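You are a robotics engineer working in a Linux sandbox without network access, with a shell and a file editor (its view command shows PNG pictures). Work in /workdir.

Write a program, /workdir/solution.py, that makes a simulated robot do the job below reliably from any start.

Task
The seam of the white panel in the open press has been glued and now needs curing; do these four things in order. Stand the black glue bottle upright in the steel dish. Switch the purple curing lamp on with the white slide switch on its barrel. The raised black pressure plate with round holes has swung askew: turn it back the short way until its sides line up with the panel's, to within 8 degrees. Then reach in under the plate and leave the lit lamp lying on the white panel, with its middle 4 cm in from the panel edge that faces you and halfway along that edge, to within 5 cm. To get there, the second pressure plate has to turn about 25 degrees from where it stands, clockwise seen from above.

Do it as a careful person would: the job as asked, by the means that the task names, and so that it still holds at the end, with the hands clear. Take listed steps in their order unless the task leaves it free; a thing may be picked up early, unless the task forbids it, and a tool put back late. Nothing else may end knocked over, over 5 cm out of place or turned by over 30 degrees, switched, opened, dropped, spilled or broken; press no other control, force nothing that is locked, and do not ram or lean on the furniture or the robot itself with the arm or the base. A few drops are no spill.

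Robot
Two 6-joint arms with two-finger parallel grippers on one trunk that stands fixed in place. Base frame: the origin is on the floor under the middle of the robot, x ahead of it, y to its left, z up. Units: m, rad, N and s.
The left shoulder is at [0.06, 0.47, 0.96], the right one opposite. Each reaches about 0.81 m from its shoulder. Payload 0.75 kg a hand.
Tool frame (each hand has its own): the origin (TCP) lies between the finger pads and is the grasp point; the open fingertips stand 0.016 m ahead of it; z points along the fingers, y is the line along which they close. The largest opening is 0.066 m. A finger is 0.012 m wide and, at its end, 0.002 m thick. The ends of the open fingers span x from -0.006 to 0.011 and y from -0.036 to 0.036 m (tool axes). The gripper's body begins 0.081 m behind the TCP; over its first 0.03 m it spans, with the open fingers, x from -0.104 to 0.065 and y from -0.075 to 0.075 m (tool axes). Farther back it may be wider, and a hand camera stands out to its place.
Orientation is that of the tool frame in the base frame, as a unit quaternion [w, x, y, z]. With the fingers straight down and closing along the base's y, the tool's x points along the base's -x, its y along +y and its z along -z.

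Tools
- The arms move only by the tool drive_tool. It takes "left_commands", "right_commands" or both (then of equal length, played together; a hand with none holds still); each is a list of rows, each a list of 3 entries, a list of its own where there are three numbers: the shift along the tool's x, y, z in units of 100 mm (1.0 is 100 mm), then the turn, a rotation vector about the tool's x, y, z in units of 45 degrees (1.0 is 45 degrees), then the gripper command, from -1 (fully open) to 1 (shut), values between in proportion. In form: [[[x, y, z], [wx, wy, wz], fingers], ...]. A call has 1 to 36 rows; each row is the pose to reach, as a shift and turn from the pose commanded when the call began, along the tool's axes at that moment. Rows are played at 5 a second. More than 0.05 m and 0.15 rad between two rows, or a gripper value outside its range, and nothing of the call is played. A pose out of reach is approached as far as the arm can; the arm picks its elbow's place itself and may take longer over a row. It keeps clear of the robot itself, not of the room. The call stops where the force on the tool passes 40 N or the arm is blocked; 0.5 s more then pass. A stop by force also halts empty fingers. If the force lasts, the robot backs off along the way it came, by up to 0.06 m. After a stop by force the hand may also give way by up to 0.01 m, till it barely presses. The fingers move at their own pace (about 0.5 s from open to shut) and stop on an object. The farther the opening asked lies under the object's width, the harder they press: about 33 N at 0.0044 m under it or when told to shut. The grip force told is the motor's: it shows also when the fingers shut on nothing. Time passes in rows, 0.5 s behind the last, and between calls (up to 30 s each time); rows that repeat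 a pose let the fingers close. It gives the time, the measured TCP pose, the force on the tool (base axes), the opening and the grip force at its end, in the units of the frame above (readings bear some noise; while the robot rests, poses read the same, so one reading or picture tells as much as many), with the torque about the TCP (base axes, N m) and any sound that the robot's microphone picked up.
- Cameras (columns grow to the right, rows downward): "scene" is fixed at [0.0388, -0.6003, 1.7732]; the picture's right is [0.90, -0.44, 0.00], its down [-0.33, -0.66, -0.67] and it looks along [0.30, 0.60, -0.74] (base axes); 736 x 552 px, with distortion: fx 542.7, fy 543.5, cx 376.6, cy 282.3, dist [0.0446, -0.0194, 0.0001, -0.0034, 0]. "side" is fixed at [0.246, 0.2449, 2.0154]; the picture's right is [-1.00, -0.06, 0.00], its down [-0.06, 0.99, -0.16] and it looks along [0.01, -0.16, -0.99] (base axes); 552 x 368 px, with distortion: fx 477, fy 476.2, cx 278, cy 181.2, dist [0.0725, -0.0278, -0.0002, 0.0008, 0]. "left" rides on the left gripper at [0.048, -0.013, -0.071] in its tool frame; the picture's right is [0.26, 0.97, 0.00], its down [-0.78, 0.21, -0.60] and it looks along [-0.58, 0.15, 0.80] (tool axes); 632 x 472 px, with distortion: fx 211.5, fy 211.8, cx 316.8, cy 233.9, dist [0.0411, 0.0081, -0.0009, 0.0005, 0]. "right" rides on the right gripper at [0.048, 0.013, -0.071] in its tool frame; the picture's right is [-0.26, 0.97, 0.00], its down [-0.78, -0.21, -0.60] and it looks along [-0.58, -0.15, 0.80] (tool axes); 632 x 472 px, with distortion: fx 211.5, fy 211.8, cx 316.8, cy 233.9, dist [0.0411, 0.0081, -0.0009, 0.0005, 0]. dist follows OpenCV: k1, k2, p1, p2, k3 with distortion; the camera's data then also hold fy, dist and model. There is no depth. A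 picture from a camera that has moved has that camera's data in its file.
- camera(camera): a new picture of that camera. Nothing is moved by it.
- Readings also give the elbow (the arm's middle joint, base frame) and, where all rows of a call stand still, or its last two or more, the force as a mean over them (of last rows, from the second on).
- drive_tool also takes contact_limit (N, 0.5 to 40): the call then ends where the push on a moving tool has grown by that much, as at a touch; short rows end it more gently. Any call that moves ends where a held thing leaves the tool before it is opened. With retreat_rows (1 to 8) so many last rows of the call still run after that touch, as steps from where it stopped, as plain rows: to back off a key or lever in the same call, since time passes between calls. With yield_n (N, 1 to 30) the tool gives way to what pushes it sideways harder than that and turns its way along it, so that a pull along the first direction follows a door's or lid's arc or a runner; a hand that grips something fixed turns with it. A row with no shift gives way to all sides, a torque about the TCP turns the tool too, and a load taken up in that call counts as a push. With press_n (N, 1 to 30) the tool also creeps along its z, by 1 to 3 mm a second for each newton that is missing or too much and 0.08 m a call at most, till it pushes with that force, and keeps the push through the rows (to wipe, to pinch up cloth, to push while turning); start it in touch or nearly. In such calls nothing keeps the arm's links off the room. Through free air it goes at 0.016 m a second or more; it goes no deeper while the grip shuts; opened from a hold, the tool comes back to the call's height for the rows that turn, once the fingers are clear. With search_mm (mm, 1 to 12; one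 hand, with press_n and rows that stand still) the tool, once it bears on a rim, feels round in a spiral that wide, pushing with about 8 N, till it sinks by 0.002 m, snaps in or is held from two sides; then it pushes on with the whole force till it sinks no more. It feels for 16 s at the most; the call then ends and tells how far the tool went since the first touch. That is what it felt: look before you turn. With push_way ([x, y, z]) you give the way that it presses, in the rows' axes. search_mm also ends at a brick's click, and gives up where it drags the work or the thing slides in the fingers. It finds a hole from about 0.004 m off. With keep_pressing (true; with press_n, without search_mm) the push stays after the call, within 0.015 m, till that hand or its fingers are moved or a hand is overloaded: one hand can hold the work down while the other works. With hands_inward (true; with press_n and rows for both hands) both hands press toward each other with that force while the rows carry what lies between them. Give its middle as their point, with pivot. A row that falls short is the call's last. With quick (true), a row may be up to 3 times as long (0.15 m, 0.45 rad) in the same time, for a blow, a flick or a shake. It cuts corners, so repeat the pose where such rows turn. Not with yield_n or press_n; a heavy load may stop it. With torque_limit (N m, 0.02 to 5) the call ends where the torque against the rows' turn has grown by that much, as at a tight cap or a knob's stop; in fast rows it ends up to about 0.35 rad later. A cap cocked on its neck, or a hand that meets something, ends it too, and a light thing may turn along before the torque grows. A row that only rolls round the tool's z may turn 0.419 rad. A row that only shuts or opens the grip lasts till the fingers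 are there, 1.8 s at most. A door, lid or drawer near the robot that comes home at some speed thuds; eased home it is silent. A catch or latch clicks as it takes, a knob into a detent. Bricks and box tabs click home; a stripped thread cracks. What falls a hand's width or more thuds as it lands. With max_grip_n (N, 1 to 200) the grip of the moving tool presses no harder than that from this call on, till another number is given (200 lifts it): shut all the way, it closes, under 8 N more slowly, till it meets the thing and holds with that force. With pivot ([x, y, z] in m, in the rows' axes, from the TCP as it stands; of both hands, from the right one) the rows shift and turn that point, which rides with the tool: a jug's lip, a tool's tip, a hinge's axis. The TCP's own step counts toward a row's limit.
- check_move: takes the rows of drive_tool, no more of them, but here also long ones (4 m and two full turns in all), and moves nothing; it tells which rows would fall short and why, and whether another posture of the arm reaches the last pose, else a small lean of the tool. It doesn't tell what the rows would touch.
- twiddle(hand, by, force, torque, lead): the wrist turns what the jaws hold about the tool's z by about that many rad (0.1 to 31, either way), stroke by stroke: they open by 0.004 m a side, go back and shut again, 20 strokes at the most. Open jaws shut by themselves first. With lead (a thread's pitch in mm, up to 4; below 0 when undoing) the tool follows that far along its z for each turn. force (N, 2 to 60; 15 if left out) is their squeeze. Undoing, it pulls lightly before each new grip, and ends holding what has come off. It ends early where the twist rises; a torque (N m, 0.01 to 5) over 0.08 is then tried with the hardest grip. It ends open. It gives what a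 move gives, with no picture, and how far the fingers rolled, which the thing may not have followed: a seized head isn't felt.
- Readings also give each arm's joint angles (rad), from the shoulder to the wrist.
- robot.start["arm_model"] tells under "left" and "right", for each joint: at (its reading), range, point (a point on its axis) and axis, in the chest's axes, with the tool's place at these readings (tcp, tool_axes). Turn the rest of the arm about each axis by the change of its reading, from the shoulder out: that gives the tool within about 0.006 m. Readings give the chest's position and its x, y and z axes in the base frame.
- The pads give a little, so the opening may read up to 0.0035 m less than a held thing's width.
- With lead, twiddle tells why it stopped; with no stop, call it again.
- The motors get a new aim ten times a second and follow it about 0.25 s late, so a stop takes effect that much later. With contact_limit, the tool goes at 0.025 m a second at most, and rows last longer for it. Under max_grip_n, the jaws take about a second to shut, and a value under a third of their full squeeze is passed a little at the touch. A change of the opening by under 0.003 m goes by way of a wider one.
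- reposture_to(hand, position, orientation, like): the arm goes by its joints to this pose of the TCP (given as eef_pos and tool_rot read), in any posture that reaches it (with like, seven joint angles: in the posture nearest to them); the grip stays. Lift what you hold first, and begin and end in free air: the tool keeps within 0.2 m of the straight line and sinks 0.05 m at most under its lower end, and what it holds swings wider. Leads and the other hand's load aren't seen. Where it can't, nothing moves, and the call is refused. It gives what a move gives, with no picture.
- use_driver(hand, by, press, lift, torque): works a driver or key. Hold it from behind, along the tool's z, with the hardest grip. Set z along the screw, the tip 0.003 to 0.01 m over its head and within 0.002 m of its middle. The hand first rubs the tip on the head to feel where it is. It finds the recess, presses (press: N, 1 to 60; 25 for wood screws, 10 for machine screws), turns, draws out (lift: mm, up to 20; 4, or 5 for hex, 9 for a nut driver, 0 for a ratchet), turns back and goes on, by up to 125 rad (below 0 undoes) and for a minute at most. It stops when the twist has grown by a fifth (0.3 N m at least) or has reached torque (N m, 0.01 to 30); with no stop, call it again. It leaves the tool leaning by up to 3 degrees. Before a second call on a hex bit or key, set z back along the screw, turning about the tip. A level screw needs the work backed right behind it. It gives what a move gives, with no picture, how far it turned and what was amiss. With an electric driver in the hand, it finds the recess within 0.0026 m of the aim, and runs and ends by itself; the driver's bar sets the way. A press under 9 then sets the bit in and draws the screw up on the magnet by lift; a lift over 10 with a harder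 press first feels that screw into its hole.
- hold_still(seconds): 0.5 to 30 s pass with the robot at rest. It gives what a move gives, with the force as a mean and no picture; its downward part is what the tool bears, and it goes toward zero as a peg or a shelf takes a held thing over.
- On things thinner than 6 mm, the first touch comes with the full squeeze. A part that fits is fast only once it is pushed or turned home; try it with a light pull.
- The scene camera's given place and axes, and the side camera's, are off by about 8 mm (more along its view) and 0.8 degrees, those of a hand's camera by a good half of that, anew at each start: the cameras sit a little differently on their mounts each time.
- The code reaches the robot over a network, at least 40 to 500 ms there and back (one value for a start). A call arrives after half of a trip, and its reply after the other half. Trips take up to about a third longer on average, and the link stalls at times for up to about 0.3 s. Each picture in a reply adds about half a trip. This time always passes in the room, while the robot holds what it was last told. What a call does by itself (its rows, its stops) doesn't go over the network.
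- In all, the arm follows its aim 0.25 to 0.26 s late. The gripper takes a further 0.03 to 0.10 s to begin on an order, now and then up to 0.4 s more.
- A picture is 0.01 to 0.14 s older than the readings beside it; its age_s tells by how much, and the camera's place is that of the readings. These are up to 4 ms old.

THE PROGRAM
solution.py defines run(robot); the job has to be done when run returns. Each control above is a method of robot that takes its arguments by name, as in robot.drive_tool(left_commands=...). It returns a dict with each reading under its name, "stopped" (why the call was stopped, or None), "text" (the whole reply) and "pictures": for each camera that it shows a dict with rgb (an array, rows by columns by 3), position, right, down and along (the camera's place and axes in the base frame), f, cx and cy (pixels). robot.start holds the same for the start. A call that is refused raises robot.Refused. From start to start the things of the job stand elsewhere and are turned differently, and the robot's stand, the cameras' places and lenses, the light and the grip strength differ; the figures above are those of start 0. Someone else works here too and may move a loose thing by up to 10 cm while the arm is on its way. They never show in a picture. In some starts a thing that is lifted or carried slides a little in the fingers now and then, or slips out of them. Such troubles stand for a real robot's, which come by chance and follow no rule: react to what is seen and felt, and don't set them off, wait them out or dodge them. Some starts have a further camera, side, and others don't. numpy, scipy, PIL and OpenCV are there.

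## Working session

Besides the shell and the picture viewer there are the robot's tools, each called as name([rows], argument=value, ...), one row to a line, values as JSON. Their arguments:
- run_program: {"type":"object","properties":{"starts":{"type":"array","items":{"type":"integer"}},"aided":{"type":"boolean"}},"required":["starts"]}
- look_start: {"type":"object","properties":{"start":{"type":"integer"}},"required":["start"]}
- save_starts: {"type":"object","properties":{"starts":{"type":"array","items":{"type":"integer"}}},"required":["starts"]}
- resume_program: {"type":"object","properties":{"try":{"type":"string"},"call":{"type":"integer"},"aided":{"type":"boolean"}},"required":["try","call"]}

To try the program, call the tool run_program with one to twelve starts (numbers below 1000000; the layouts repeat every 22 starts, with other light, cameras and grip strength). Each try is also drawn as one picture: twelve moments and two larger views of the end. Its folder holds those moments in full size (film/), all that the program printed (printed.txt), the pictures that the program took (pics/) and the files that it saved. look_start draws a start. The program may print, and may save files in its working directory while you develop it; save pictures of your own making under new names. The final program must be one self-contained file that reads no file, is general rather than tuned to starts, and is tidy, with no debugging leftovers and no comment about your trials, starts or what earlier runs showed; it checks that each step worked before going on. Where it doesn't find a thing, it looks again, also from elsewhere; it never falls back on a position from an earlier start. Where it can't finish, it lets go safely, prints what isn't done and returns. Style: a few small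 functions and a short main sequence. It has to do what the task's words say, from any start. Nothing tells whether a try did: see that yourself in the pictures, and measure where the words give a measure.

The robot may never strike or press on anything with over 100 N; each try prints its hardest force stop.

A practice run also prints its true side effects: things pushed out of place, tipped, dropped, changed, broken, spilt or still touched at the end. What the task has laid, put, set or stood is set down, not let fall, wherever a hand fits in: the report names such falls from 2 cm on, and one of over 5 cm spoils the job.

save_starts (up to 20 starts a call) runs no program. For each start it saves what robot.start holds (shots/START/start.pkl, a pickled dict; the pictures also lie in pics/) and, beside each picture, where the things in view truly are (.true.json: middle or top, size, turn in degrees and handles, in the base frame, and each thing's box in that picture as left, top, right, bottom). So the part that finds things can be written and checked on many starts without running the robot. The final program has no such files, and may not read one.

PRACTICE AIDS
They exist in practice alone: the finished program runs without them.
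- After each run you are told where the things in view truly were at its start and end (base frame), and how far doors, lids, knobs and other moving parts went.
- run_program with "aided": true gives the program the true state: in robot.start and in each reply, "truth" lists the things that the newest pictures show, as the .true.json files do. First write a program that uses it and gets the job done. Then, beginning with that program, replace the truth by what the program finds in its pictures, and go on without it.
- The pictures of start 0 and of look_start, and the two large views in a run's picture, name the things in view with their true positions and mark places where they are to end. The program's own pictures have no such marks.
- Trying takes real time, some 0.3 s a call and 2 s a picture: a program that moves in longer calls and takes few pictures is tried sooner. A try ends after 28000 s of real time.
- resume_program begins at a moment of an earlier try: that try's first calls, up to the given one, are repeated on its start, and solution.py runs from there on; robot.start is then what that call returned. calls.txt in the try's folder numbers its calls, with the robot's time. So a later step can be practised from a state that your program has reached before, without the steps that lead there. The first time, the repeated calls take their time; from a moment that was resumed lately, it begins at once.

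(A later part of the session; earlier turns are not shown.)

run_program(starts=[114,115,116,117,118,119,120,121,122,123,124,125])

```text
start 114: the program ran to its end; ended at 399 s after 202 calls; force stops 0; side effects: none; picture: runs/037_start114/film.png
truly, at the start (base frame, m): glue bottle middle [0.282, 0.119, 0.861], turned -72.0 degrees; kitting dish middle [0.44, 0.221, 0.821], turned 156.0 degrees; curing lamp switch middle [0.349, -0.088, 0.83], slid to 0.0 (shut 0.0, open 0.008); second pressure plate middle [0.504, -0.007, 1.109], turned to 25.0 degrees (shut 0.0, open 360.0); curing lamp middle [0.354, -0.081, 0.813], turned -126.0 degrees; finished cover panel middle [0.504, -0.007, 0.981], turned 0.0 degrees; lid middle [0.282, 0.119, 0.918], turned -72.0 degrees; second front lifting shoe middle [0.504, -0.147, 0.968], slid to -0.0 (shut 0.0, open 0.022); second back lifting shoe middle [0.504, 0.133, 0.968], slid to -0.0 (shut 0.0, open 0.022)
truly, at the end (base frame, m): glue bottle middle [0.439, 0.221, 0.875], turned -46.0 degrees; kitting dish middle [0.44, 0.221, 0.821], turned 156.0 degrees; curing lamp switch middle [0.423, -0.005, 1.016], slid to 0.008 (shut 0.0, open 0.008); second pressure plate middle [0.504, -0.007, 1.109], turned to 1.3 degrees (shut 0.0, open 360.0); curing lamp middle [0.407, -0.005, 0.999], turned 1.0 degrees; finished cover panel middle [0.504, -0.007, 0.981], turned 0.0 degrees; lid middle [0.439, 0.221, 0.932], turned -46.0 degrees; second front lifting shoe middle [0.504, -0.147, 0.968], slid to -0.0 (shut 0.0, open 0.022); second back lifting shoe middle [0.504, 0.133, 0.968], slid to -0.0 (shut 0.0, open 0.022); second left lifting shoe middle [0.364, -0.007, 0.968], slid to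 -0.0 (shut 0.0, open 0.022); second press ram middle [0.502, -0.007, 1.217], slid to 0.11 (shut -0.008, open 0.11)
truly, parts that move: curing lamp switch slides from 0 (shut) to 8 (open) mm: 0 at the start, 0 to 8 on the way, 8 at the end; second pressure plate turns from 0 (shut) to 360 (open) degrees: 25 at the start, 1.3 to 25 on the way, 1.3 at the end; second front lifting shoe slides from 0 (shut) to 22 (open) mm: -0 at the start, -0 to -0 on the way, -0 at the end; second back lifting shoe slides from 0 (shut) to 22 (open) mm: -0 at the start, -0 to -0 on the way, -0 at the end; second left lifting shoe slides from 0 (shut) to 22 (open) mm: -0 at the start, -0 to -0 on the way, -0 at the end; second press ram slides from -8 (shut) to 110 (open) mm: 110 at the start, 110 to 110 on the way, 110 at the end; second turntable turns from 0 (shut) to 360 (open) degrees: 0 at the start, 0 to 0 on the way, 0 at the end; second right lifting shoe slides from 0 (shut) to 22 (open) mm: -0 at the start, -0 to -0 on the way, -0 at the end

start 115: the program ran to its end; ended at 334 s after 190 calls; force stops 0; side effects: none; picture: runs/037_start115/film.png
truly, at the start (base frame, m): glue bottle middle [0.271, 0.14, 0.861], turned 99.0 degrees; kitting dish middle [0.401, 0.392, 0.821], turned -88.0 degrees; curing lamp switch middle [0.356, -0.1, 0.83], slid to 0.0 (shut 0.0, open 0.008); second pressure plate middle [0.504, 0.043, 1.109], turned to 25.0 degrees (shut 0.0, open 360.0); curing lamp middle [0.358, -0.092, 0.813], turned -108.0 degrees; finished cover panel middle [0.504, 0.043, 0.981], turned 0.0 degrees; second full-turn button middle [0.532, 0.519, 1.223], slid to -0.0 (shut 0.0, open 0.004); second speed switch middle [0.54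, 0.604, 1.227], turned to 90.0 degrees (shut 0.0, open 90.0); second back lifting shoe middle [0.504, 0.183, 0.968], slid to -0.0 (shut 0.0, open 0.022); lid middle [0.271, 0.14, 0.918], turned 99.0 degrees
truly, at the end (base frame, m): glue bottle middle [0.4, 0.385, 0.875], turned 133.0 degrees; kitting dish middle [0.401, 0.392, 0.821], turned -88.0 degrees; curing lamp switch middle [0.425, 0.041, 1.016], slid to 0.008 (shut 0.0, open 0.008); second pressure plate middle [0.504, 0.043, 1.109], turned to -0.4 degrees (shut 0.0, open 360.0); curing lamp middle [0.409, 0.041, 0.999], turned 0.0 degrees; finished cover panel middle [0.504, 0.043, 0.981], turned 0.0 degrees; lid middle [0.4, 0.385, 0.932], turned 133.0 degrees; second full-turn button middle [0.532, 0.519, 1.223], slid to -0.0 (shut 0.0, open 0.004); second back lifting shoe middle [0.504, 0.183, 0.968], slid to -0.0 (shut 0.0, open 0.022); second speed switch middle [0.54, 0.604, 1.227], turned to 90.0 degrees (shut 0.0, open 90.0); second left lifting shoe middle [0.364, 0.043, 0.968], slid to -0.0 (shut 0.0, open 0.022); second press ram middle [0.502, 0.043, 1.217], slid to 0.11 (shut -0.008, open 0.11); second front lifting shoe middle [0.504, -0.097, 0.968], slid to -0.0 (shut 0.0, open 0.022); second turntable middle [0.504, 0.043, 0.944], turned to -0.0 degrees (shut 0.0, open 360.0)
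truly, parts that move: curing lamp switch slides from 0 (shut) to 8 (open) mm: 0 at the start, 0 to 8 on the way, 8 at the end; second pressure plate turns from 0 (shut) to 360 (open) degrees: 25 at the start, -0.4 to 25 on the way, -0.4 at the end; second full-turn button slides from 0 (shut) to 4 (open) mm: -0 at the start, -0 to -0 on the way, -0 at the end; second speed switch turns from 0 (shut) to 90 (open) degrees: 90 at the start, 90 to 90 on the way, 90 at the end; second back lifting shoe slides from 0 (shut) to 22 (open) mm: -0 at the start, -0 to -0 on the way, -0 at the end; second left lifting shoe slides from 0 (shut) to 22 (open) mm: -0 at the start, -0 to -0 on the way, -0 at the end; second press ram slides from -8 (shut) to 110 (open) mm: 110 at the start, 110 to 110 on the way, 110 at the end; second turntable turns from 0 (shut) to 360 (open) degrees: 0 at the start, 0 to 0 on the way, -0 at the end

start 116: the program ran to its end; ended at 328 s after 204 calls; force stops 0; side effects: none; picture: runs/037_start116/film.png
truly, at the start (base frame, m): glue bottle middle [0.43, 0.043, 0.861], turned -125.0 degrees; kitting dish middle [0.397, 0.219, 0.821], turned 107.0 degrees; curing lamp switch middle [0.343, -0.111, 0.83], slid to 0.0 (shut 0.0, open 0.008); second pressure plate middle [0.504, -0.107, 1.109], turned to 25.0 degrees (shut 0.0, open 360.0); curing lamp middle [0.336, -0.116, 0.813], turned 36.0 degrees; finished cover panel middle [0.504, -0.107, 0.981], turned 0.0 degrees; second speed switch middle [0.54, 0.454, 1.227], turned to 90.0 degrees (shut 0.0, open 90.0); second full-turn button middle [0.532, 0.369, 1.223], slid to -0.0 (shut 0.0, open 0.004); second front lifting shoe middle [0.504, -0.247, 0.968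], slid to -0.0 (shut 0.0, open 0.022); second left lifting shoe middle [0.364, -0.107, 0.968], slid to -0.0 (shut 0.0, open 0.022); second press ram middle [0.502, -0.107, 1.217], slid to 0.11 (shut -0.008, open 0.11)
truly, at the end (base frame, m): glue bottle middle [0.397, 0.219, 0.875], turned -101.0 degrees; kitting dish middle [0.397, 0.219, 0.821], turned 107.0 degrees; curing lamp switch middle [0.423, -0.107, 1.016], slid to 0.008 (shut 0.0, open 0.008); second pressure plate middle [0.504, -0.107, 1.109], turned to -2.2 degrees (shut 0.0, open 360.0); curing lamp middle [0.407, -0.107, 0.999], turned -1.0 degrees; finished cover panel middle [0.504, -0.107, 0.981], turned 0.0 degrees; second full-turn button middle [0.532, 0.369, 1.223], slid to -0.0 (shut 0.0, open 0.004); lid middle [0.397, 0.219, 0.932], turned -101.0 degrees; second speed switch middle [0.54, 0.454, 1.227], turned to 90.0 degrees (shut 0.0, open 90.0); second front lifting shoe middle [0.504, -0.247, 0.968], slid to -0.0 (shut 0.0, open 0.022); second left lifting shoe middle [0.364, -0.107, 0.968], slid to -0.0 (shut 0.0, open 0.022); second press ram middle [0.502, -0.107, 1.217], slid to 0.11 (shut -0.008, open 0.11); second turntable middle [0.504, -0.107, 0.944], turned to 0.0 degrees (shut 0.0, open 360.0); second back lifting shoe middle [0.504, 0.033, 0.968], slid to -0.0 (shut 0.0, open 0.022)
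truly, parts that move: curing lamp switch slides from 0 (shut) to 8 (open) mm: 0 at the start, 0 to 8 on the way, 8 at the end; second pressure plate turns from 0 (shut) to 360 (open) degrees: 25 at the start, -2.5 to 25 on the way, -2.2 at the end; second speed switch turns from 0 (shut) to 90 (open) degrees: 90 at the start, 90 to 90 on the way, 90 at the end; second full-turn button slides from 0 (shut) to 4 (open) mm: -0 at the start, -0 to -0 on the way, -0 at the end; second front lifting shoe slides from 0 (shut) to 22 (open) mm: -0 at the start, -0 to -0 on the way, -0 at the end; second left lifting shoe slides from 0 (shut) to 22 (open) mm: -0 at the start, -0 to -0 on the way, -0 at the end; second press ram slides from -8 (shut) to 110 (open) mm: 110 at the start, 110 to 110 on the way, 110 at the end; second back lifting shoe slides from 0 (shut) to 22 (open) mm: -0 at the start, -0 to -0 on the way, -0 at the end
Setback: the thing has been moved.

start 117: the program ran to its end; ended at 369 s after 194 calls; force stops 0; side effects: none; picture: runs/037_start117/film.png
truly, at the start (base frame, m): glue bottle middle [0.436, 0.089, 0.861], turned 43.0 degrees; kitting dish middle [0.39, 0.264, 0.821], turned 115.0 degrees; curing lamp switch middle [0.247, -0.154, 0.83], slid to 0.0 (shut 0.0, open 0.008); second pressure plate middle [0.504, -0.057, 1.109], turned to 25.0 degrees (shut 0.0, open 360.0); curing lamp middle [0.249, -0.146, 0.813], turned -103.0 degrees; finished cover panel middle [0.504, -0.057, 0.981], turned 0.0 degrees; second full-turn button middle [0.532, 0.419, 1.223], slid to -0.0 (shut 0.0, open 0.004); second speed switch middle [0.54, 0.504, 1.227], turned to 90.0 degrees (shut 0.0, open 90.0); second front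 lifting shoe middle [0.504, -0.197, 0.968], slid to -0.0 (shut 0.0, open 0.022); lid middle [0.436, 0.089, 0.918], turned 43.0 degrees; second back lifting shoe middle [0.504, 0.083, 0.968], slid to -0.0 (shut 0.0, open 0.022)
truly, at the end (base frame, m): glue bottle middle [0.387, 0.258, 0.875], turned 67.0 degrees; kitting dish middle [0.39, 0.264, 0.821], turned 116.0 degrees; curing lamp switch middle [0.423, -0.056, 1.016], slid to 0.008 (shut 0.0, open 0.008); second pressure plate middle [0.504, -0.057, 1.109], turned to -0.1 degrees (shut 0.0, open 360.0); curing lamp middle [0.407, -0.056, 0.999], turned 0.0 degrees; finished cover panel middle [0.504, -0.057, 0.981], turned 0.0 degrees; lid middle [0.387, 0.258, 0.932], turned 67.0 degrees; second full-turn button middle [0.532, 0.419, 1.223], slid to -0.0 (shut 0.0, open 0.004); second speed switch middle [0.54, 0.504, 1.227], turned to 90.0 degrees (shut 0.0, open 90.0); second front lifting shoe middle [0.504, -0.197, 0.968], slid to -0.0 (shut 0.0, open 0.022); second left lifting shoe middle [0.364, -0.057, 0.968], slid to -0.0 (shut 0.0, open 0.022); second press ram middle [0.502, -0.057, 1.217], slid to 0.11 (shut -0.008, open 0.11); second back lifting shoe middle [0.504, 0.083, 0.968], slid to -0.0 (shut 0.0, open 0.022); second turntable middle [0.504, -0.057, 0.944], turned to 0.0 degrees (shut 0.0, open 360.0)
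truly, parts that move: curing lamp switch slides from 0 (shut) to 8 (open) mm: 0 at the start, 0 to 8 on the way, 8 at the end; second pressure plate turns from 0 (shut) to 360 (open) degrees: 25 at the start, -0.1 to 25 on the way, -0.1 at the end; second full-turn button slides from 0 (shut) to 4 (open) mm: -0 at the start, -0 to -0 on the way, -0 at the end; second speed switch turns from 0 (shut) to 90 (open) degrees: 90 at the start, 90 to 90 on the way, 90 at the end; second front lifting shoe slides from 0 (shut) to 22 (open) mm: -0 at the start, -0 to -0 on the way, -0 at the end; second back lifting shoe slides from 0 (shut) to 22 (open) mm: -0 at the start, -0 to -0 on the way, -0 at the end; second left lifting shoe slides from 0 (shut) to 22 (open) mm: -0 at the start, -0 to -0 on the way, -0 at the end; second press ram slides from -8 (shut) to 110 (open) mm: 110 at the start, 110 to 110 on the way, 110 at the end

start 118: the program ran to its end; ended at 428 s after 218 calls; force stops 0; side effects: none; picture: runs/037_start118/film.png
truly, at the start (base frame, m): glue bottle middle [0.242, 0.088, 0.861], turned 178.0 degrees; kitting dish middle [0.303, 0.298, 0.821], turned -83.0 degrees; curing lamp switch middle [0.313, -0.056, 0.83], slid to 0.0 (shut 0.0, open 0.008); second pressure plate middle [0.504, -0.007, 1.109], turned to 25.0 degrees (shut 0.0, open 360.0); curing lamp middle [0.307, -0.062, 0.813], turned 47.0 degrees; finished cover panel middle [0.504, -0.007, 0.981], turned 0.0 degrees; second full-turn button middle [0.532, 0.469, 1.223], slid to -0.0 (shut 0.0, open 0.004); second front lifting shoe middle [0.504, -0.147, 0.968], slid to -0.0 (shut 0.0, open 0.022); second back lifting shoe middle [0.504, 0.133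, 0.968], slid to -0.0 (shut 0.0, open 0.022)
truly, at the end (base frame, m): glue bottle middle [0.306, 0.293, 0.875], turned -170.0 degrees; kitting dish middle [0.303, 0.298, 0.821], turned -83.0 degrees; second pressure plate middle [0.504, -0.007, 1.109], turned to 1.4 degrees (shut 0.0, open 360.0); curing lamp middle [0.411, -0.007, 0.999], turned 0.0 degrees; finished cover panel middle [0.504, -0.007, 0.981], turned 0.0 degrees; lid middle [0.306, 0.293, 0.932], turned -170.0 degrees; second full-turn button middle [0.532, 0.469, 1.223], slid to -0.0 (shut 0.0, open 0.004); second front lifting shoe middle [0.504, -0.147, 0.968], slid to -0.0 (shut 0.0, open 0.022); second back lifting shoe middle [0.504, 0.133, 0.968], slid to -0.0 (shut 0.0, open 0.022); second left lifting shoe middle [0.364, -0.007, 0.968], slid to -0.0 (shut 0.0, open 0.022); second press ram middle [0.502, -0.007, 1.217], slid to 0.11 (shut -0.008, open 0.11)
truly, parts that move: curing lamp switch slides from 0 (shut) to 8 (open) mm: 0 at the start, 0 to 8 on the way, 8 at the end; second pressure plate turns from 0 (shut) to 360 (open) degrees: 25 at the start, 1.4 to 25 on the way, 1.4 at the end; second full-turn button slides from 0 (shut) to 4 (open) mm: -0 at the start, -0 to -0 on the way, -0 at the end; second front lifting shoe slides from 0 (shut) to 22 (open) mm: -0 at the start, -0 to -0 on the way, -0 at the end; second back lifting shoe slides from 0 (shut) to 22 (open) mm: -0 at the start, -0 to -0 on the way, -0 at the end; second left lifting shoe slides from 0 (shut) to 22 (open) mm: -0 at the start, -0 to -0 on the way, -0 at the end; second press ram slides from -8 (shut) to 110 (open) mm: 110 at the start, 110 to 110 on the way, 110 at the end; second turntable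 turns from 0 (shut) to 360 (open) degrees: 0 at the start, 0 to 0 on the way, 0 at the end
Setback: the thing is not in front of the hand.

start 119: the program ran to its end; ended at 346 s after 192 calls; force stops 0; side effects: none; picture: runs/037_start119/film.png
truly, at the start (base frame, m): glue bottle middle [0.25, 0.035, 0.861], turned 86.0 degrees; kitting dish middle [0.354, 0.173, 0.821], turned -103.0 degrees; curing lamp switch middle [0.332, -0.181, 0.83], slid to 0.0 (shut 0.0, open 0.008); second pressure plate middle [0.504, -0.207, 1.109], turned to 25.0 degrees (shut 0.0, open 360.0); curing lamp middle [0.324, -0.18, 0.813], turned -6.0 degrees; finished cover panel middle [0.504, -0.207, 0.981], turned 0.0 degrees; second front lifting shoe middle [0.504, -0.347, 0.968], slid to -0.0 (shut 0.0, open 0.022); second full-turn button middle [0.532, 0.269, 1.223], slid to -0.0 (shut 0.0, open 0.004); second left lifting shoe middle [0.364, -0.207, 0.968], slid to -0.0 (shut 0.0, open 0.022); second press ram middle [0.502, -0.207, 1.217], slid to 0.11 (shut -0.008, open 0.11); second turntable middle [0.504, -0.207, 0.944], turned to 0.0 degrees (shut 0.0, open 360.0)
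truly, at the end (base frame, m): glue bottle middle [0.357, 0.173, 0.875], turned 122.0 degrees; kitting dish middle [0.354, 0.173, 0.821], turned -103.0 degrees; curing lamp switch middle [0.423, -0.207, 1.016], slid to 0.008 (shut 0.0, open 0.008); second pressure plate middle [0.504, -0.207, 1.109], turned to 0.3 degrees (shut 0.0, open 360.0); curing lamp middle [0.407, -0.207, 0.999], turned 0.0 degrees; finished cover panel middle [0.504, -0.207, 0.981], turned 0.0 degrees; second left lifting shoe middle [0.364, -0.207, 0.968], slid to -0.0 (shut 0.0, open 0.022); second press ram middle [0.502, -0.207, 1.217], slid to 0.11 (shut -0.008, open 0.11); second full-turn button middle [0.532, 0.269, 1.223], slid to -0.0 (shut 0.0, open 0.004); second front lifting shoe middle [0.504, -0.347, 0.968], slid to -0.0 (shut 0.0, open 0.022); lid middle [0.357, 0.173, 0.932], turned 122.0 degrees; second turntable middle [0.504, -0.207, 0.944], turned to 0.0 degrees (shut 0.0, open 360.0); second back lifting shoe middle [0.504, -0.067, 0.968], slid to -0.0 (shut 0.0, open 0.022)
truly, parts that move: curing lamp switch slides from 0 (shut) to 8 (open) mm: 0 at the start, 0 to 8 on the way, 8 at the end; second pressure plate turns from 0 (shut) to 360 (open) degrees: 25 at the start, 0.1 to 25 on the way, 0.3 at the end; second front lifting shoe slides from 0 (shut) to 22 (open) mm: -0 at the start, -0 to -0 on the way, -0 at the end; second full-turn button slides from 0 (shut) to 4 (open) mm: -0 at the start, -0 to -0 on the way, -0 at the end; second left lifting shoe slides from 0 (shut) to 22 (open) mm: -0 at the start, -0 to -0 on the way, -0 at the end; second press ram slides from -8 (shut) to 110 (open) mm: 110 at the start, 110 to 110 on the way, 110 at the end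; second turntable turns from 0 (shut) to 360 (open) degrees: 0 at the start, 0 to 0 on the way, 0 at the end; second back lifting shoe slides from 0 (shut) to 22 (open) mm: -0 at the start, -0 to -0 on the way, -0 at the end

start 120: the program ran to its end; ended at 365 s after 183 calls; force stops 0; side effects: none; picture: runs/037_start120/film.png
truly, at the start (base frame, m): glue bottle middle [0.316, 0.072, 0.861], turned -59.0 degrees; kitting dish middle [0.428, 0.228, 0.821], turned 101.0 degrees; curing lamp switch middle [0.242, -0.024, 0.83], slid to 0.0 (shut 0.0, open 0.008); second pressure plate middle [0.504, -0.007, 1.109], turned to 25.0 degrees (shut 0.0, open 360.0); curing lamp middle [0.241, -0.032, 0.813], turned 82.0 degrees; finished cover panel middle [0.504, -0.007, 0.981], turned 0.0 degrees; second front lifting shoe middle [0.504, -0.147, 0.968], slid to -0.0 (shut 0.0, open 0.022); second back lifting shoe middle [0.504, 0.133, 0.968], slid to -0.0 (shut 0.0, open 0.022)
truly, at the end (base frame, m): glue bottle middle [0.43, 0.228, 0.875], turned -43.0 degrees; kitting dish middle [0.428, 0.228, 0.821], turned 101.0 degrees; curing lamp switch middle [0.424, -0.009, 1.016], slid to 0.008 (shut 0.0, open 0.008); second pressure plate middle [0.504, -0.007, 1.109], turned to 1.2 degrees (shut 0.0, open 360.0); curing lamp middle [0.408, -0.009, 0.999], turned 0.0 degrees; finished cover panel middle [0.504, -0.007, 0.981], turned 0.0 degrees; lid middle [0.43, 0.228, 0.932], turned -43.0 degrees; second front lifting shoe middle [0.504, -0.147, 0.968], slid to -0.0 (shut 0.0, open 0.022); second back lifting shoe middle [0.504, 0.133, 0.968], slid to -0.0 (shut 0.0, open 0.022); second left lifting shoe middle [0.364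, -0.007, 0.968], slid to -0.0 (shut 0.0, open 0.022); second press ram middle [0.502, -0.007, 1.217], slid to 0.11 (shut -0.008, open 0.11)
truly, parts that move: curing lamp switch slides from 0 (shut) to 8 (open) mm: 0 at the start, 0 to 8 on the way, 8 at the end; second pressure plate turns from 0 (shut) to 360 (open) degrees: 25 at the start, 1.2 to 25 on the way, 1.2 at the end; second front lifting shoe slides from 0 (shut) to 22 (open) mm: -0 at the start, -0 to -0 on the way, -0 at the end; second back lifting shoe slides from 0 (shut) to 22 (open) mm: -0 at the start, -0 to -0 on the way, -0 at the end; second left lifting shoe slides from 0 (shut) to 22 (open) mm: -0 at the start, -0 to -0 on the way, -0 at the end; second press ram slides from -8 (shut) to 110 (open) mm: 110 at the start, 110 to 110 on the way, 110 at the end; second turntable turns from 0 (shut) to 360 (open) degrees: 0 at the start, 0 to 0 on the way, 0 at the end

start 121: the program ran to its end; ended at 338 s after 185 calls; force stops 0; side effects: none; picture: runs/037_start121/film.png
truly, at the start (base frame, m): glue bottle middle [0.377, 0.074, 0.861], turned -95.0 degrees; kitting dish middle [0.403, 0.279, 0.821], turned -41.0 degrees; curing lamp switch middle [0.348, -0.12, 0.83], slid to 0.0 (shut 0.0, open 0.008); second pressure plate middle [0.504, -0.057, 1.109], turned to 25.0 degrees (shut 0.0, open 360.0); curing lamp middle [0.345, -0.127, 0.813], turned 61.0 degrees; finished cover panel middle [0.504, -0.057, 0.981], turned 0.0 degrees; lid middle [0.377, 0.074, 0.918], turned -95.0 degrees; second back lifting shoe middle [0.504, 0.083, 0.968], slid to -0.0 (shut 0.0, open 0.022)
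truly, at the end (base frame, m): glue bottle middle [0.407, 0.277, 0.875], turned -59.0 degrees; kitting dish middle [0.403, 0.279, 0.821], turned -41.0 degrees; second pressure plate middle [0.504, -0.057, 1.109], turned to 2.1 degrees (shut 0.0, open 360.0); curing lamp middle [0.408, -0.056, 0.999], turned 0.0 degrees; finished cover panel middle [0.504, -0.057, 0.981], turned 0.0 degrees; lid middle [0.407, 0.277, 0.932], turned -59.0 degrees; second front lifting shoe middle [0.504, -0.197, 0.968], slid to -0.0 (shut 0.0, open 0.022); second left lifting shoe middle [0.364, -0.057, 0.968], slid to -0.0 (shut 0.0, open 0.022); second press ram middle [0.502, -0.057, 1.217], slid to 0.11 (shut -0.008, open 0.11); second turntable middle [0.504, -0.057, 0.944], turned to 0.0 degrees (shut 0.0, open 360.0)
truly, parts that move: curing lamp switch slides from 0 (shut) to 8 (open) mm: 0 at the start, 0 to 8 on the way, 8 at the end; second pressure plate turns from 0 (shut) to 360 (open) degrees: 25 at the start, 2.1 to 25 on the way, 2.1 at the end; second back lifting shoe slides from 0 (shut) to 22 (open) mm: -0 at the start, -0 to -0 on the way, -0 at the end; second left lifting shoe slides from 0 (shut) to 22 (open) mm: -0 at the start, -0 to -0 on the way, -0 at the end; second press ram slides from -8 (shut) to 110 (open) mm: 110 at the start, 110 to 110 on the way, 110 at the end; second turntable turns from 0 (shut) to 360 (open) degrees: 0 at the start, 0 to 0 on the way, 0 at the end; second front lifting shoe slides from 0 (shut) to 22 (open) mm: -0 at the start, -0 to -0 on the way, -0 at the end

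start 122: the program ran to its end; ended at 366 s after 200 calls; force stops 0; side effects: none; picture: runs/037_start122/film.png
truly, at the start (base frame, m): glue bottle middle [0.266, 0.112, 0.861], turned 33.0 degrees; kitting dish middle [0.389, 0.327, 0.821], turned -125.0 degrees; curing lamp switch middle [0.314, -0.108, 0.83], slid to 0.0 (shut 0.0, open 0.008); second pressure plate middle [0.504, -0.007, 1.109], turned to 25.0 degrees (shut 0.0, open 360.0); curing lamp middle [0.321, -0.111, 0.813], turned 150.0 degrees; finished cover panel middle [0.504, -0.007, 0.981], turned 0.0 degrees; second full-turn button middle [0.532, 0.469, 1.223], slid to -0.0 (shut 0.0, open 0.004); second speed switch middle [0.54, 0.554, 1.227], turned to 90.0 degrees (shut 0.0, open 90.0); second front lifting shoe middle [0.504, -0.147, 0.968], slid to -0.0 (shut 0.0, open 0.022); lid middle [0.266, 0.112, 0.918], turned 33.0 degrees; second back lifting shoe middle [0.504, 0.133, 0.968], slid to -0.0 (shut 0.0, open 0.022)
truly, at the end (base frame, m): glue bottle middle [0.393, 0.326, 0.875], turned 69.0 degrees; kitting dish middle [0.389, 0.327, 0.821], turned -125.0 degrees; curing lamp switch middle [0.424, -0.011, 1.016], slid to 0.008 (shut 0.0, open 0.008); second pressure plate middle [0.504, -0.007, 1.109], turned to -1.5 degrees (shut 0.0, open 360.0); curing lamp middle [0.408, -0.011, 0.999], turned 0.0 degrees; finished cover panel middle [0.504, -0.007, 0.981], turned 0.0 degrees; lid middle [0.393, 0.326, 0.932], turned 69.0 degrees; second full-turn button middle [0.532, 0.469, 1.223], slid to -0.0 (shut 0.0, open 0.004); second speed switch middle [0.54, 0.554, 1.227], turned to 90.0 degrees (shut 0.0, open 90.0); second front lifting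 shoe middle [0.504, -0.147, 0.968], slid to -0.0 (shut 0.0, open 0.022); second back lifting shoe middle [0.504, 0.133, 0.968], slid to -0.0 (shut 0.0, open 0.022); second left lifting shoe middle [0.364, -0.007, 0.968], slid to -0.0 (shut 0.0, open 0.022); second press ram middle [0.502, -0.007, 1.217], slid to 0.11 (shut -0.008, open 0.11)
truly, parts that move: curing lamp switch slides from 0 (shut) to 8 (open) mm: 0 at the start, 0 to 8 on the way, 8 at the end; second pressure plate turns from 0 (shut) to 360 (open) degrees: 25 at the start, -1.5 to 25 on the way, -1.5 at the end; second full-turn button slides from 0 (shut) to 4 (open) mm: -0 at the start, -0 to -0 on the way, -0 at the end; second speed switch turns from 0 (shut) to 90 (open) degrees: 90 at the start, 90 to 90 on the way, 90 at the end; second front lifting shoe slides from 0 (shut) to 22 (open) mm: -0 at the start, -0 to -0 on the way, -0 at the end; second back lifting shoe slides from 0 (shut) to 22 (open) mm: -0 at the start, -0 to -0 on the way, -0 at the end; second left lifting shoe slides from 0 (shut) to 22 (open) mm: -0 at the start, -0 to -0 on the way, -0 at the end; second press ram slides from -8 (shut) to 110 (open) mm: 110 at the start, 110 to 110 on the way, 110 at the end

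start 123: the program ran to its end; ended at 388 s after 197 calls; force stops 0; side effects: none; picture: runs/037_start123/film.png
truly, at the start (base frame, m): glue bottle middle [0.438, -0.019, 0.861], turned 63.0 degrees; kitting dish middle [0.372, 0.203, 0.821], turned -14.0 degrees; curing lamp switch middle [0.357, -0.149, 0.83], slid to 0.0 (shut 0.0, open 0.008); second pressure plate middle [0.554, -0.157, 1.109], turned to 25.0 degrees (shut 0.0, open 360.0); curing lamp middle [0.363, -0.155, 0.813], turned 140.0 degrees; finished cover panel middle [0.554, -0.157, 0.981], turned 0.0 degrees; second speed switch middle [0.59, 0.404, 1.227], turned to 90.0 degrees (shut 0.0, open 90.0); second full-turn button middle [0.582, 0.319, 1.223], slid to -0.0 (shut 0.0, open 0.004); second left lifting shoe middle [0.414, -0.157, 0.968], slid to -0.0 (shut 0.0, open 0.022); second press ram middle [0.552, -0.157, 1.217], slid to 0.11 (shut -0.008, open 0.11)
truly, at the end (base frame, m): glue bottle middle [0.375, 0.198, 0.875], turned 52.0 degrees; kitting dish middle [0.372, 0.203, 0.821], turned -14.0 degrees; curing lamp switch middle [0.477, -0.158, 1.016], slid to 0.008 (shut 0.0, open 0.008); second pressure plate middle [0.554, -0.157, 1.109], turned to -1.6 degrees (shut 0.0, open 360.0); curing lamp middle [0.461, -0.158, 0.999], turned 1.0 degrees; finished cover panel middle [0.554, -0.157, 0.981], turned 0.0 degrees; lid middle [0.375, 0.198, 0.932], turned 52.0 degrees; second left lifting shoe middle [0.414, -0.157, 0.968], slid to -0.0 (shut 0.0, open 0.022); second full-turn button middle [0.582, 0.319, 1.223], slid to -0.0 (shut 0.0, open 0.004); second speed switch middle [0.59, 0.404, 1.227], turned to 90.0 degrees (shut 0.0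, open 90.0); second front lifting shoe middle [0.554, -0.297, 0.968], slid to -0.0 (shut 0.0, open 0.022); second press ram middle [0.552, -0.157, 1.217], slid to 0.11 (shut -0.008, open 0.11); second turntable middle [0.554, -0.157, 0.944], turned to -0.0 degrees (shut 0.0, open 360.0)
truly, parts that move: curing lamp switch slides from 0 (shut) to 8 (open) mm: 0 at the start, 0 to 8 on the way, 8 at the end; second pressure plate turns from 0 (shut) to 360 (open) degrees: 25 at the start, -1.9 to 25 on the way, -1.6 at the end; second speed switch turns from 0 (shut) to 90 (open) degrees: 90 at the start, 90 to 90 on the way, 90 at the end; second full-turn button slides from 0 (shut) to 4 (open) mm: -0 at the start, -0 to -0 on the way, -0 at the end; second left lifting shoe slides from 0 (shut) to 22 (open) mm: -0 at the start, -0 to -0 on the way, -0 at the end; second press ram slides from -8 (shut) to 110 (open) mm: 110 at the start, 110 to 110 on the way, 110 at the end; second turntable turns from 0 (shut) to 360 (open) degrees: 0 at the start, 0 to 0 on the way, -0 at the end; second front lifting shoe slides from 0 (shut) to 22 (open) mm: -0 at the start, -0 to -0 on the way, -0 at the end

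start 124: the program ran to its end; ended at 341 s after 215 calls; force stops 0; side effects: none; picture: runs/037_start124/film.png
truly, at the start (base frame, m): glue bottle middle [0.324, 0.119, 0.861], turned -12.0 degrees; kitting dish middle [0.368, 0.303, 0.821], turned 156.0 degrees; curing lamp switch middle [0.339, -0.05, 0.83], slid to 0.0 (shut 0.0, open 0.008); second pressure plate middle [0.554, -0.007, 1.109], turned to 25.0 degrees (shut 0.0, open 360.0); curing lamp middle [0.345, -0.056, 0.813], turned 134.0 degrees; finished cover panel middle [0.554, -0.007, 0.981], turned 0.0 degrees; lid middle [0.324, 0.119, 0.918], turned -12.0 degrees
truly, at the end (base frame, m): glue bottle middle [0.373, 0.307, 0.875], turned 24.0 degrees; kitting dish middle [0.368, 0.303, 0.821], turned 156.0 degrees; curing lamp switch middle [0.474, -0.004, 1.016], slid to 0.008 (shut 0.0, open 0.008); second pressure plate middle [0.554, -0.007, 1.109], turned to 1.2 degrees (shut 0.0, open 360.0); curing lamp middle [0.458, -0.004, 0.999], turned 2.0 degrees; finished cover panel middle [0.554, -0.007, 0.981], turned 0.0 degrees; lid middle [0.373, 0.307, 0.932], turned 24.0 degrees; second front lifting shoe middle [0.554, -0.147, 0.968], slid to -0.0 (shut 0.0, open 0.022); second back lifting shoe middle [0.554, 0.133, 0.968], slid to -0.0 (shut 0.0, open 0.022); second left lifting shoe middle [0.414, -0.007, 0.968], slid to -0.0 (shut 0.0, open 0.022)
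truly, parts that move: curing lamp switch slides from 0 (shut) to 8 (open) mm: 0 at the start, 0 to 8 on the way, 8 at the end; second pressure plate turns from 0 (shut) to 360 (open) degrees: 25 at the start, 1.2 to 25 on the way, 1.2 at the end; second left lifting shoe slides from 0 (shut) to 22 (open) mm: -0 at the start, -0 to -0 on the way, -0 at the end; second back lifting shoe slides from 0 (shut) to 22 (open) mm: -0 at the start, -0 to -0 on the way, -0 at the end; second press ram slides from -8 (shut) to 110 (open) mm: 110 at the start, 110 to 110 on the way, 110 at the end; second front lifting shoe slides from 0 (shut) to 22 (open) mm: -0 at the start, -0 to -0 on the way, -0 at the end; second turntable turns from 0 (shut) to 360 (open) degrees: 0 at the start, 0 to 0 on the way, -0 at the end
Setback: the fingers missed the switch.

start 125: the program ran to its end; ended at 315 s after 197 calls; force stops 0; side effects: none; picture: runs/037_start125/film.png
truly, at the start (base frame, m): glue bottle middle [0.247, 0.172, 0.861], turned -144.0 degrees; kitting dish middle [0.416, 0.306, 0.821], turned 103.0 degrees; curing lamp switch middle [0.304, -0.088, 0.83], slid to 0.0 (shut 0.0, open 0.008); second pressure plate middle [0.504, -0.007, 1.109], turned to 25.0 degrees (shut 0.0, open 360.0); curing lamp middle [0.31, -0.093, 0.813], turned 140.0 degrees; finished cover panel middle [0.504, -0.007, 0.981], turned 0.0 degrees; lid middle [0.247, 0.172, 0.918], turned -144.0 degrees; second back lifting shoe middle [0.504, 0.133, 0.968], slid to -0.0 (shut 0.0, open 0.022)
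truly, at the end (base frame, m): glue bottle middle [0.416, 0.304, 0.875], turned -84.0 degrees; kitting dish middle [0.416, 0.306, 0.821], turned 103.0 degrees; curing lamp switch middle [0.427, -0.003, 1.016], slid to 0.008 (shut 0.0, open 0.008); second pressure plate middle [0.504, -0.007, 1.109], turned to 1.8 degrees (shut 0.0, open 360.0); curing lamp middle [0.411, -0.003, 0.999], turned 1.0 degrees; finished cover panel middle [0.504, -0.007, 0.981], turned 0.0 degrees; lid middle [0.416, 0.304, 0.932], turned -84.0 degrees; second front lifting shoe middle [0.504, -0.147, 0.968], slid to -0.0 (shut 0.0, open 0.022); second back lifting shoe middle [0.504, 0.133, 0.968], slid to -0.0 (shut 0.0, open 0.022); second left lifting shoe middle [0.364, -0.007, 0.968], slid to -0.0 (shut 0.0, open 0.022); second press ram middle [0.502, -0.007, 1.217], slid to 0.11 (shut -0.008, open 0.11)
truly, parts that move: curing lamp switch slides from 0 (shut) to 8 (open) mm: 0 at the start, 0 to 8 on the way, 8 at the end; second pressure plate turns from 0 (shut) to 360 (open) degrees: 25 at the start, 1.8 to 25 on the way, 1.8 at the end; second back lifting shoe slides from 0 (shut) to 22 (open) mm: -0 at the start, -0 to -0 on the way, -0 at the end; second left lifting shoe slides from 0 (shut) to 22 (open) mm: -0 at the start, -0 to -0 on the way, -0 at the end; second press ram slides from -8 (shut) to 110 (open) mm: 110 at the start, 110 to 110 on the way, 110 at the end; second front lifting shoe slides from 0 (shut) to 22 (open) mm: -0 at the start, -0 to -0 on the way, -0 at the end; second turntable turns from 0 (shut) to 360 (open) degrees: 0 at the start, 0 to 0 on the way, -0 at the end
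```

```bash
cd /workdir && cmp solution.py final_037.py && python - <<'E'
from PIL import Image,ImageDraw
import glob,os
def hand(n): return sorted(f for f in glob.glob(f'runs/037_start{n}/pics/*.png') if 'left' in os.path.basename(f) or 'right' in os.path.basename(f))
def sheet(fs,cols,w,h,out):
    W=Image.new('RGB',(cols*w,((len(fs)+cols-1)//cols)*h))
    for k,f in enumerate(fs):
        c=Image.open(f).convert('RGB').resize((w,h));d=ImageDraw.Draw(c);d.rectangle((0,0,100,12),fill=0);d.text((2,0),f.split('/')[1][9:]+' '+os.path.basename(f)[:-4],fill=(255,255,0));W.paste(c,(w*(k%cols),h*(k//cols)))
    W.save(out)
sheet([[f for f in hand(n) if 'right' in f][-1] for n in range(114,126)],4,380,284,'ends037.png')
sheet(hand(116)[4:24]+hand(118)[4:24]+hand(124)[4:24],10,190,142,'setb037.png')
E
```

```text
(no output)
```

View /workdir/ends037.png

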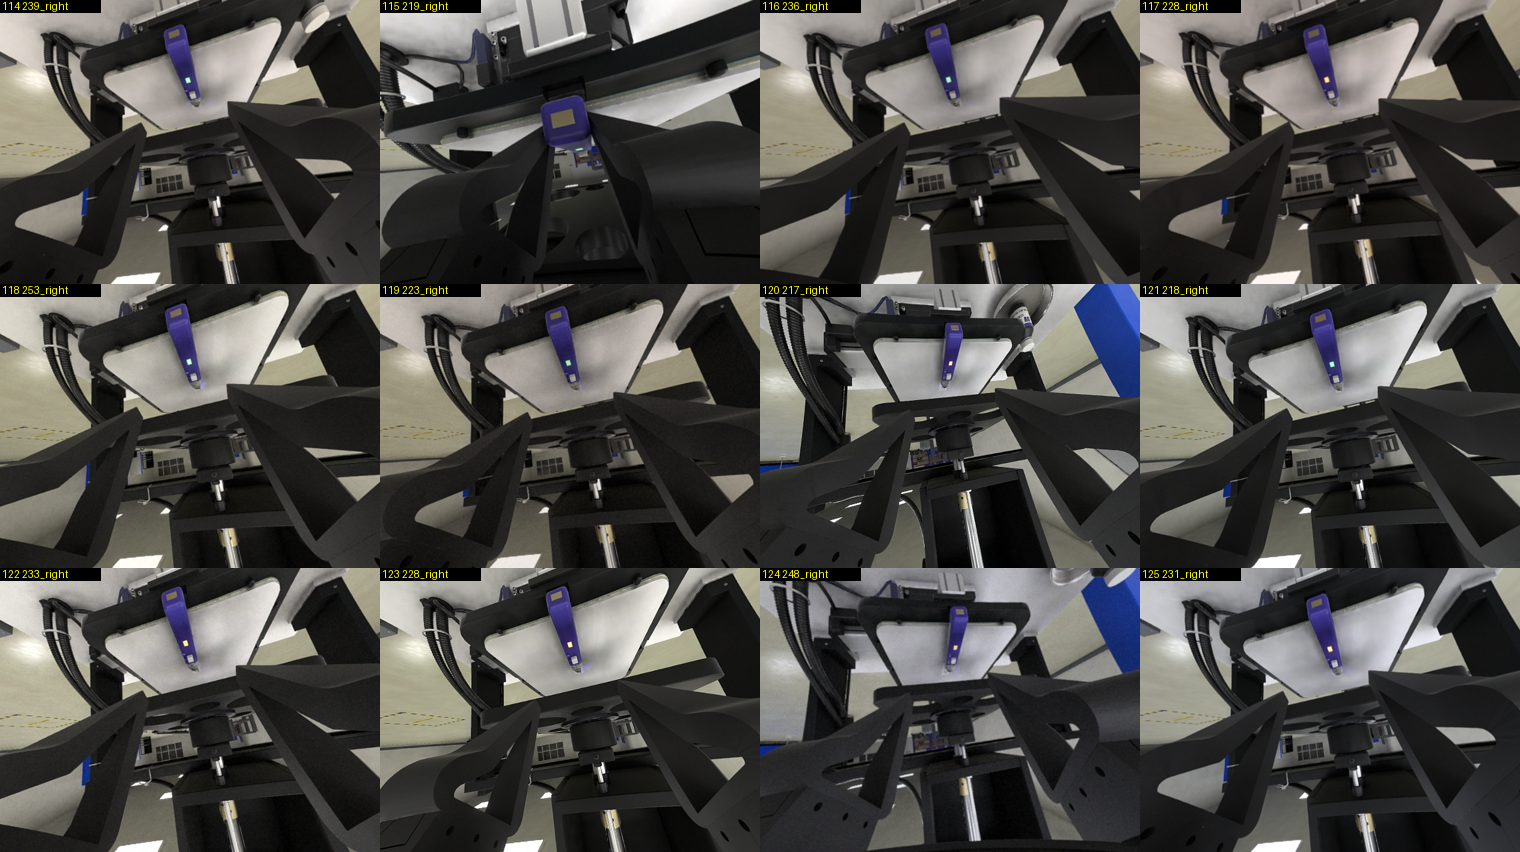

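View /workdir/setb037.png

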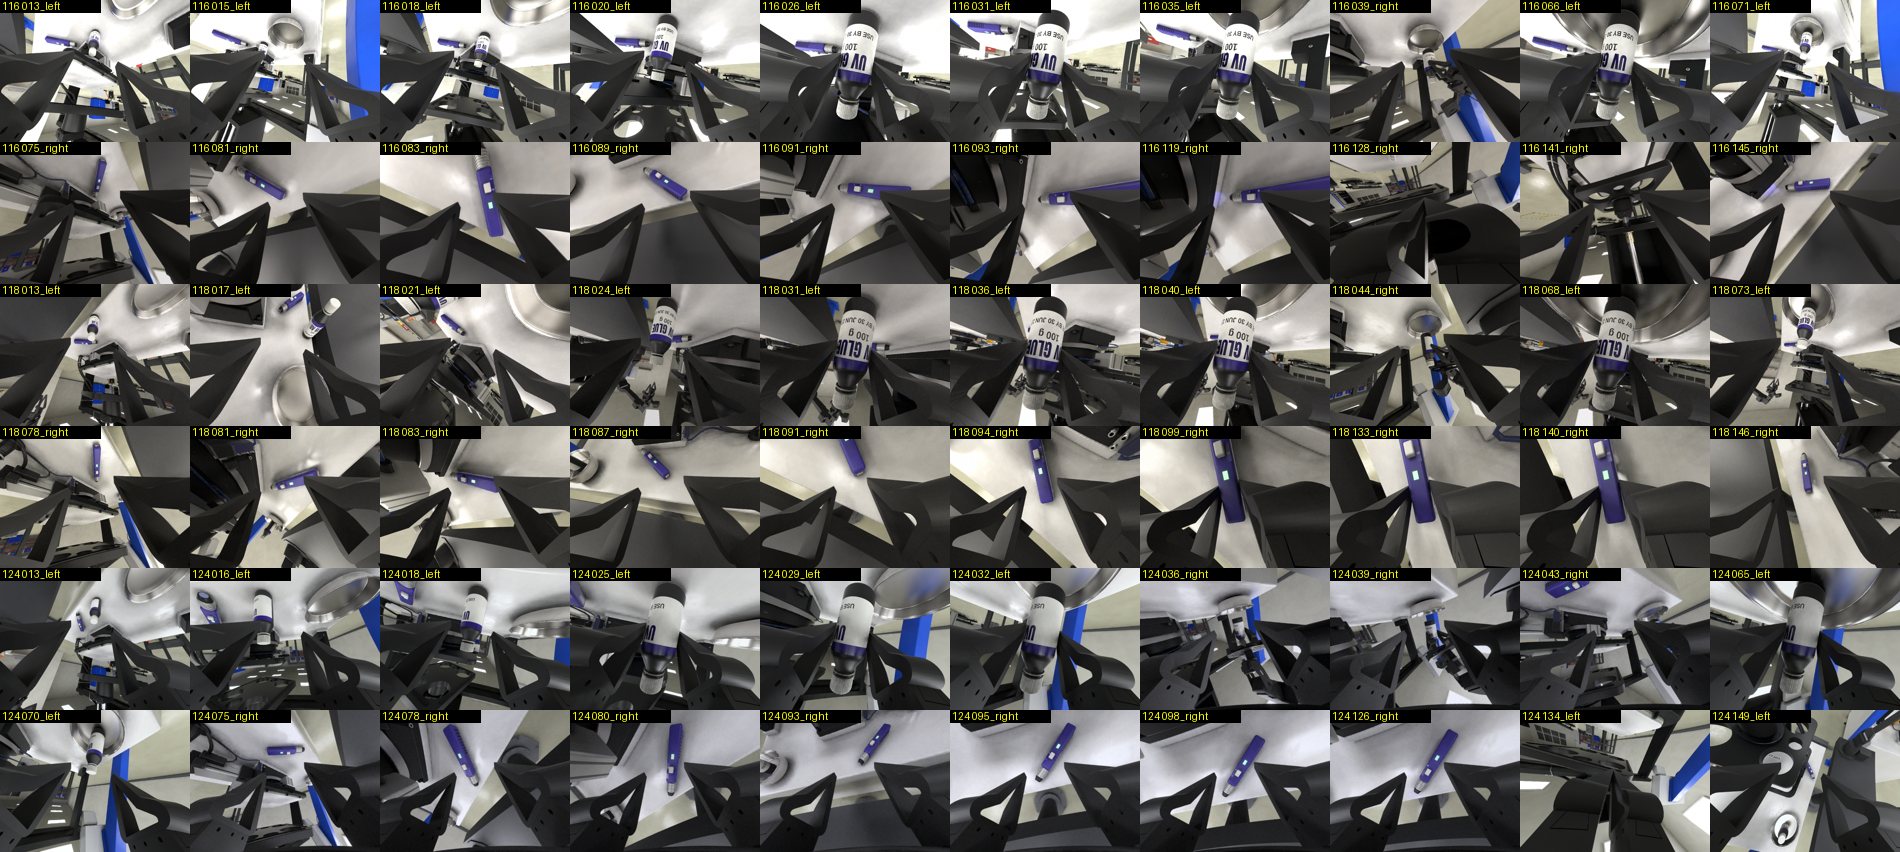

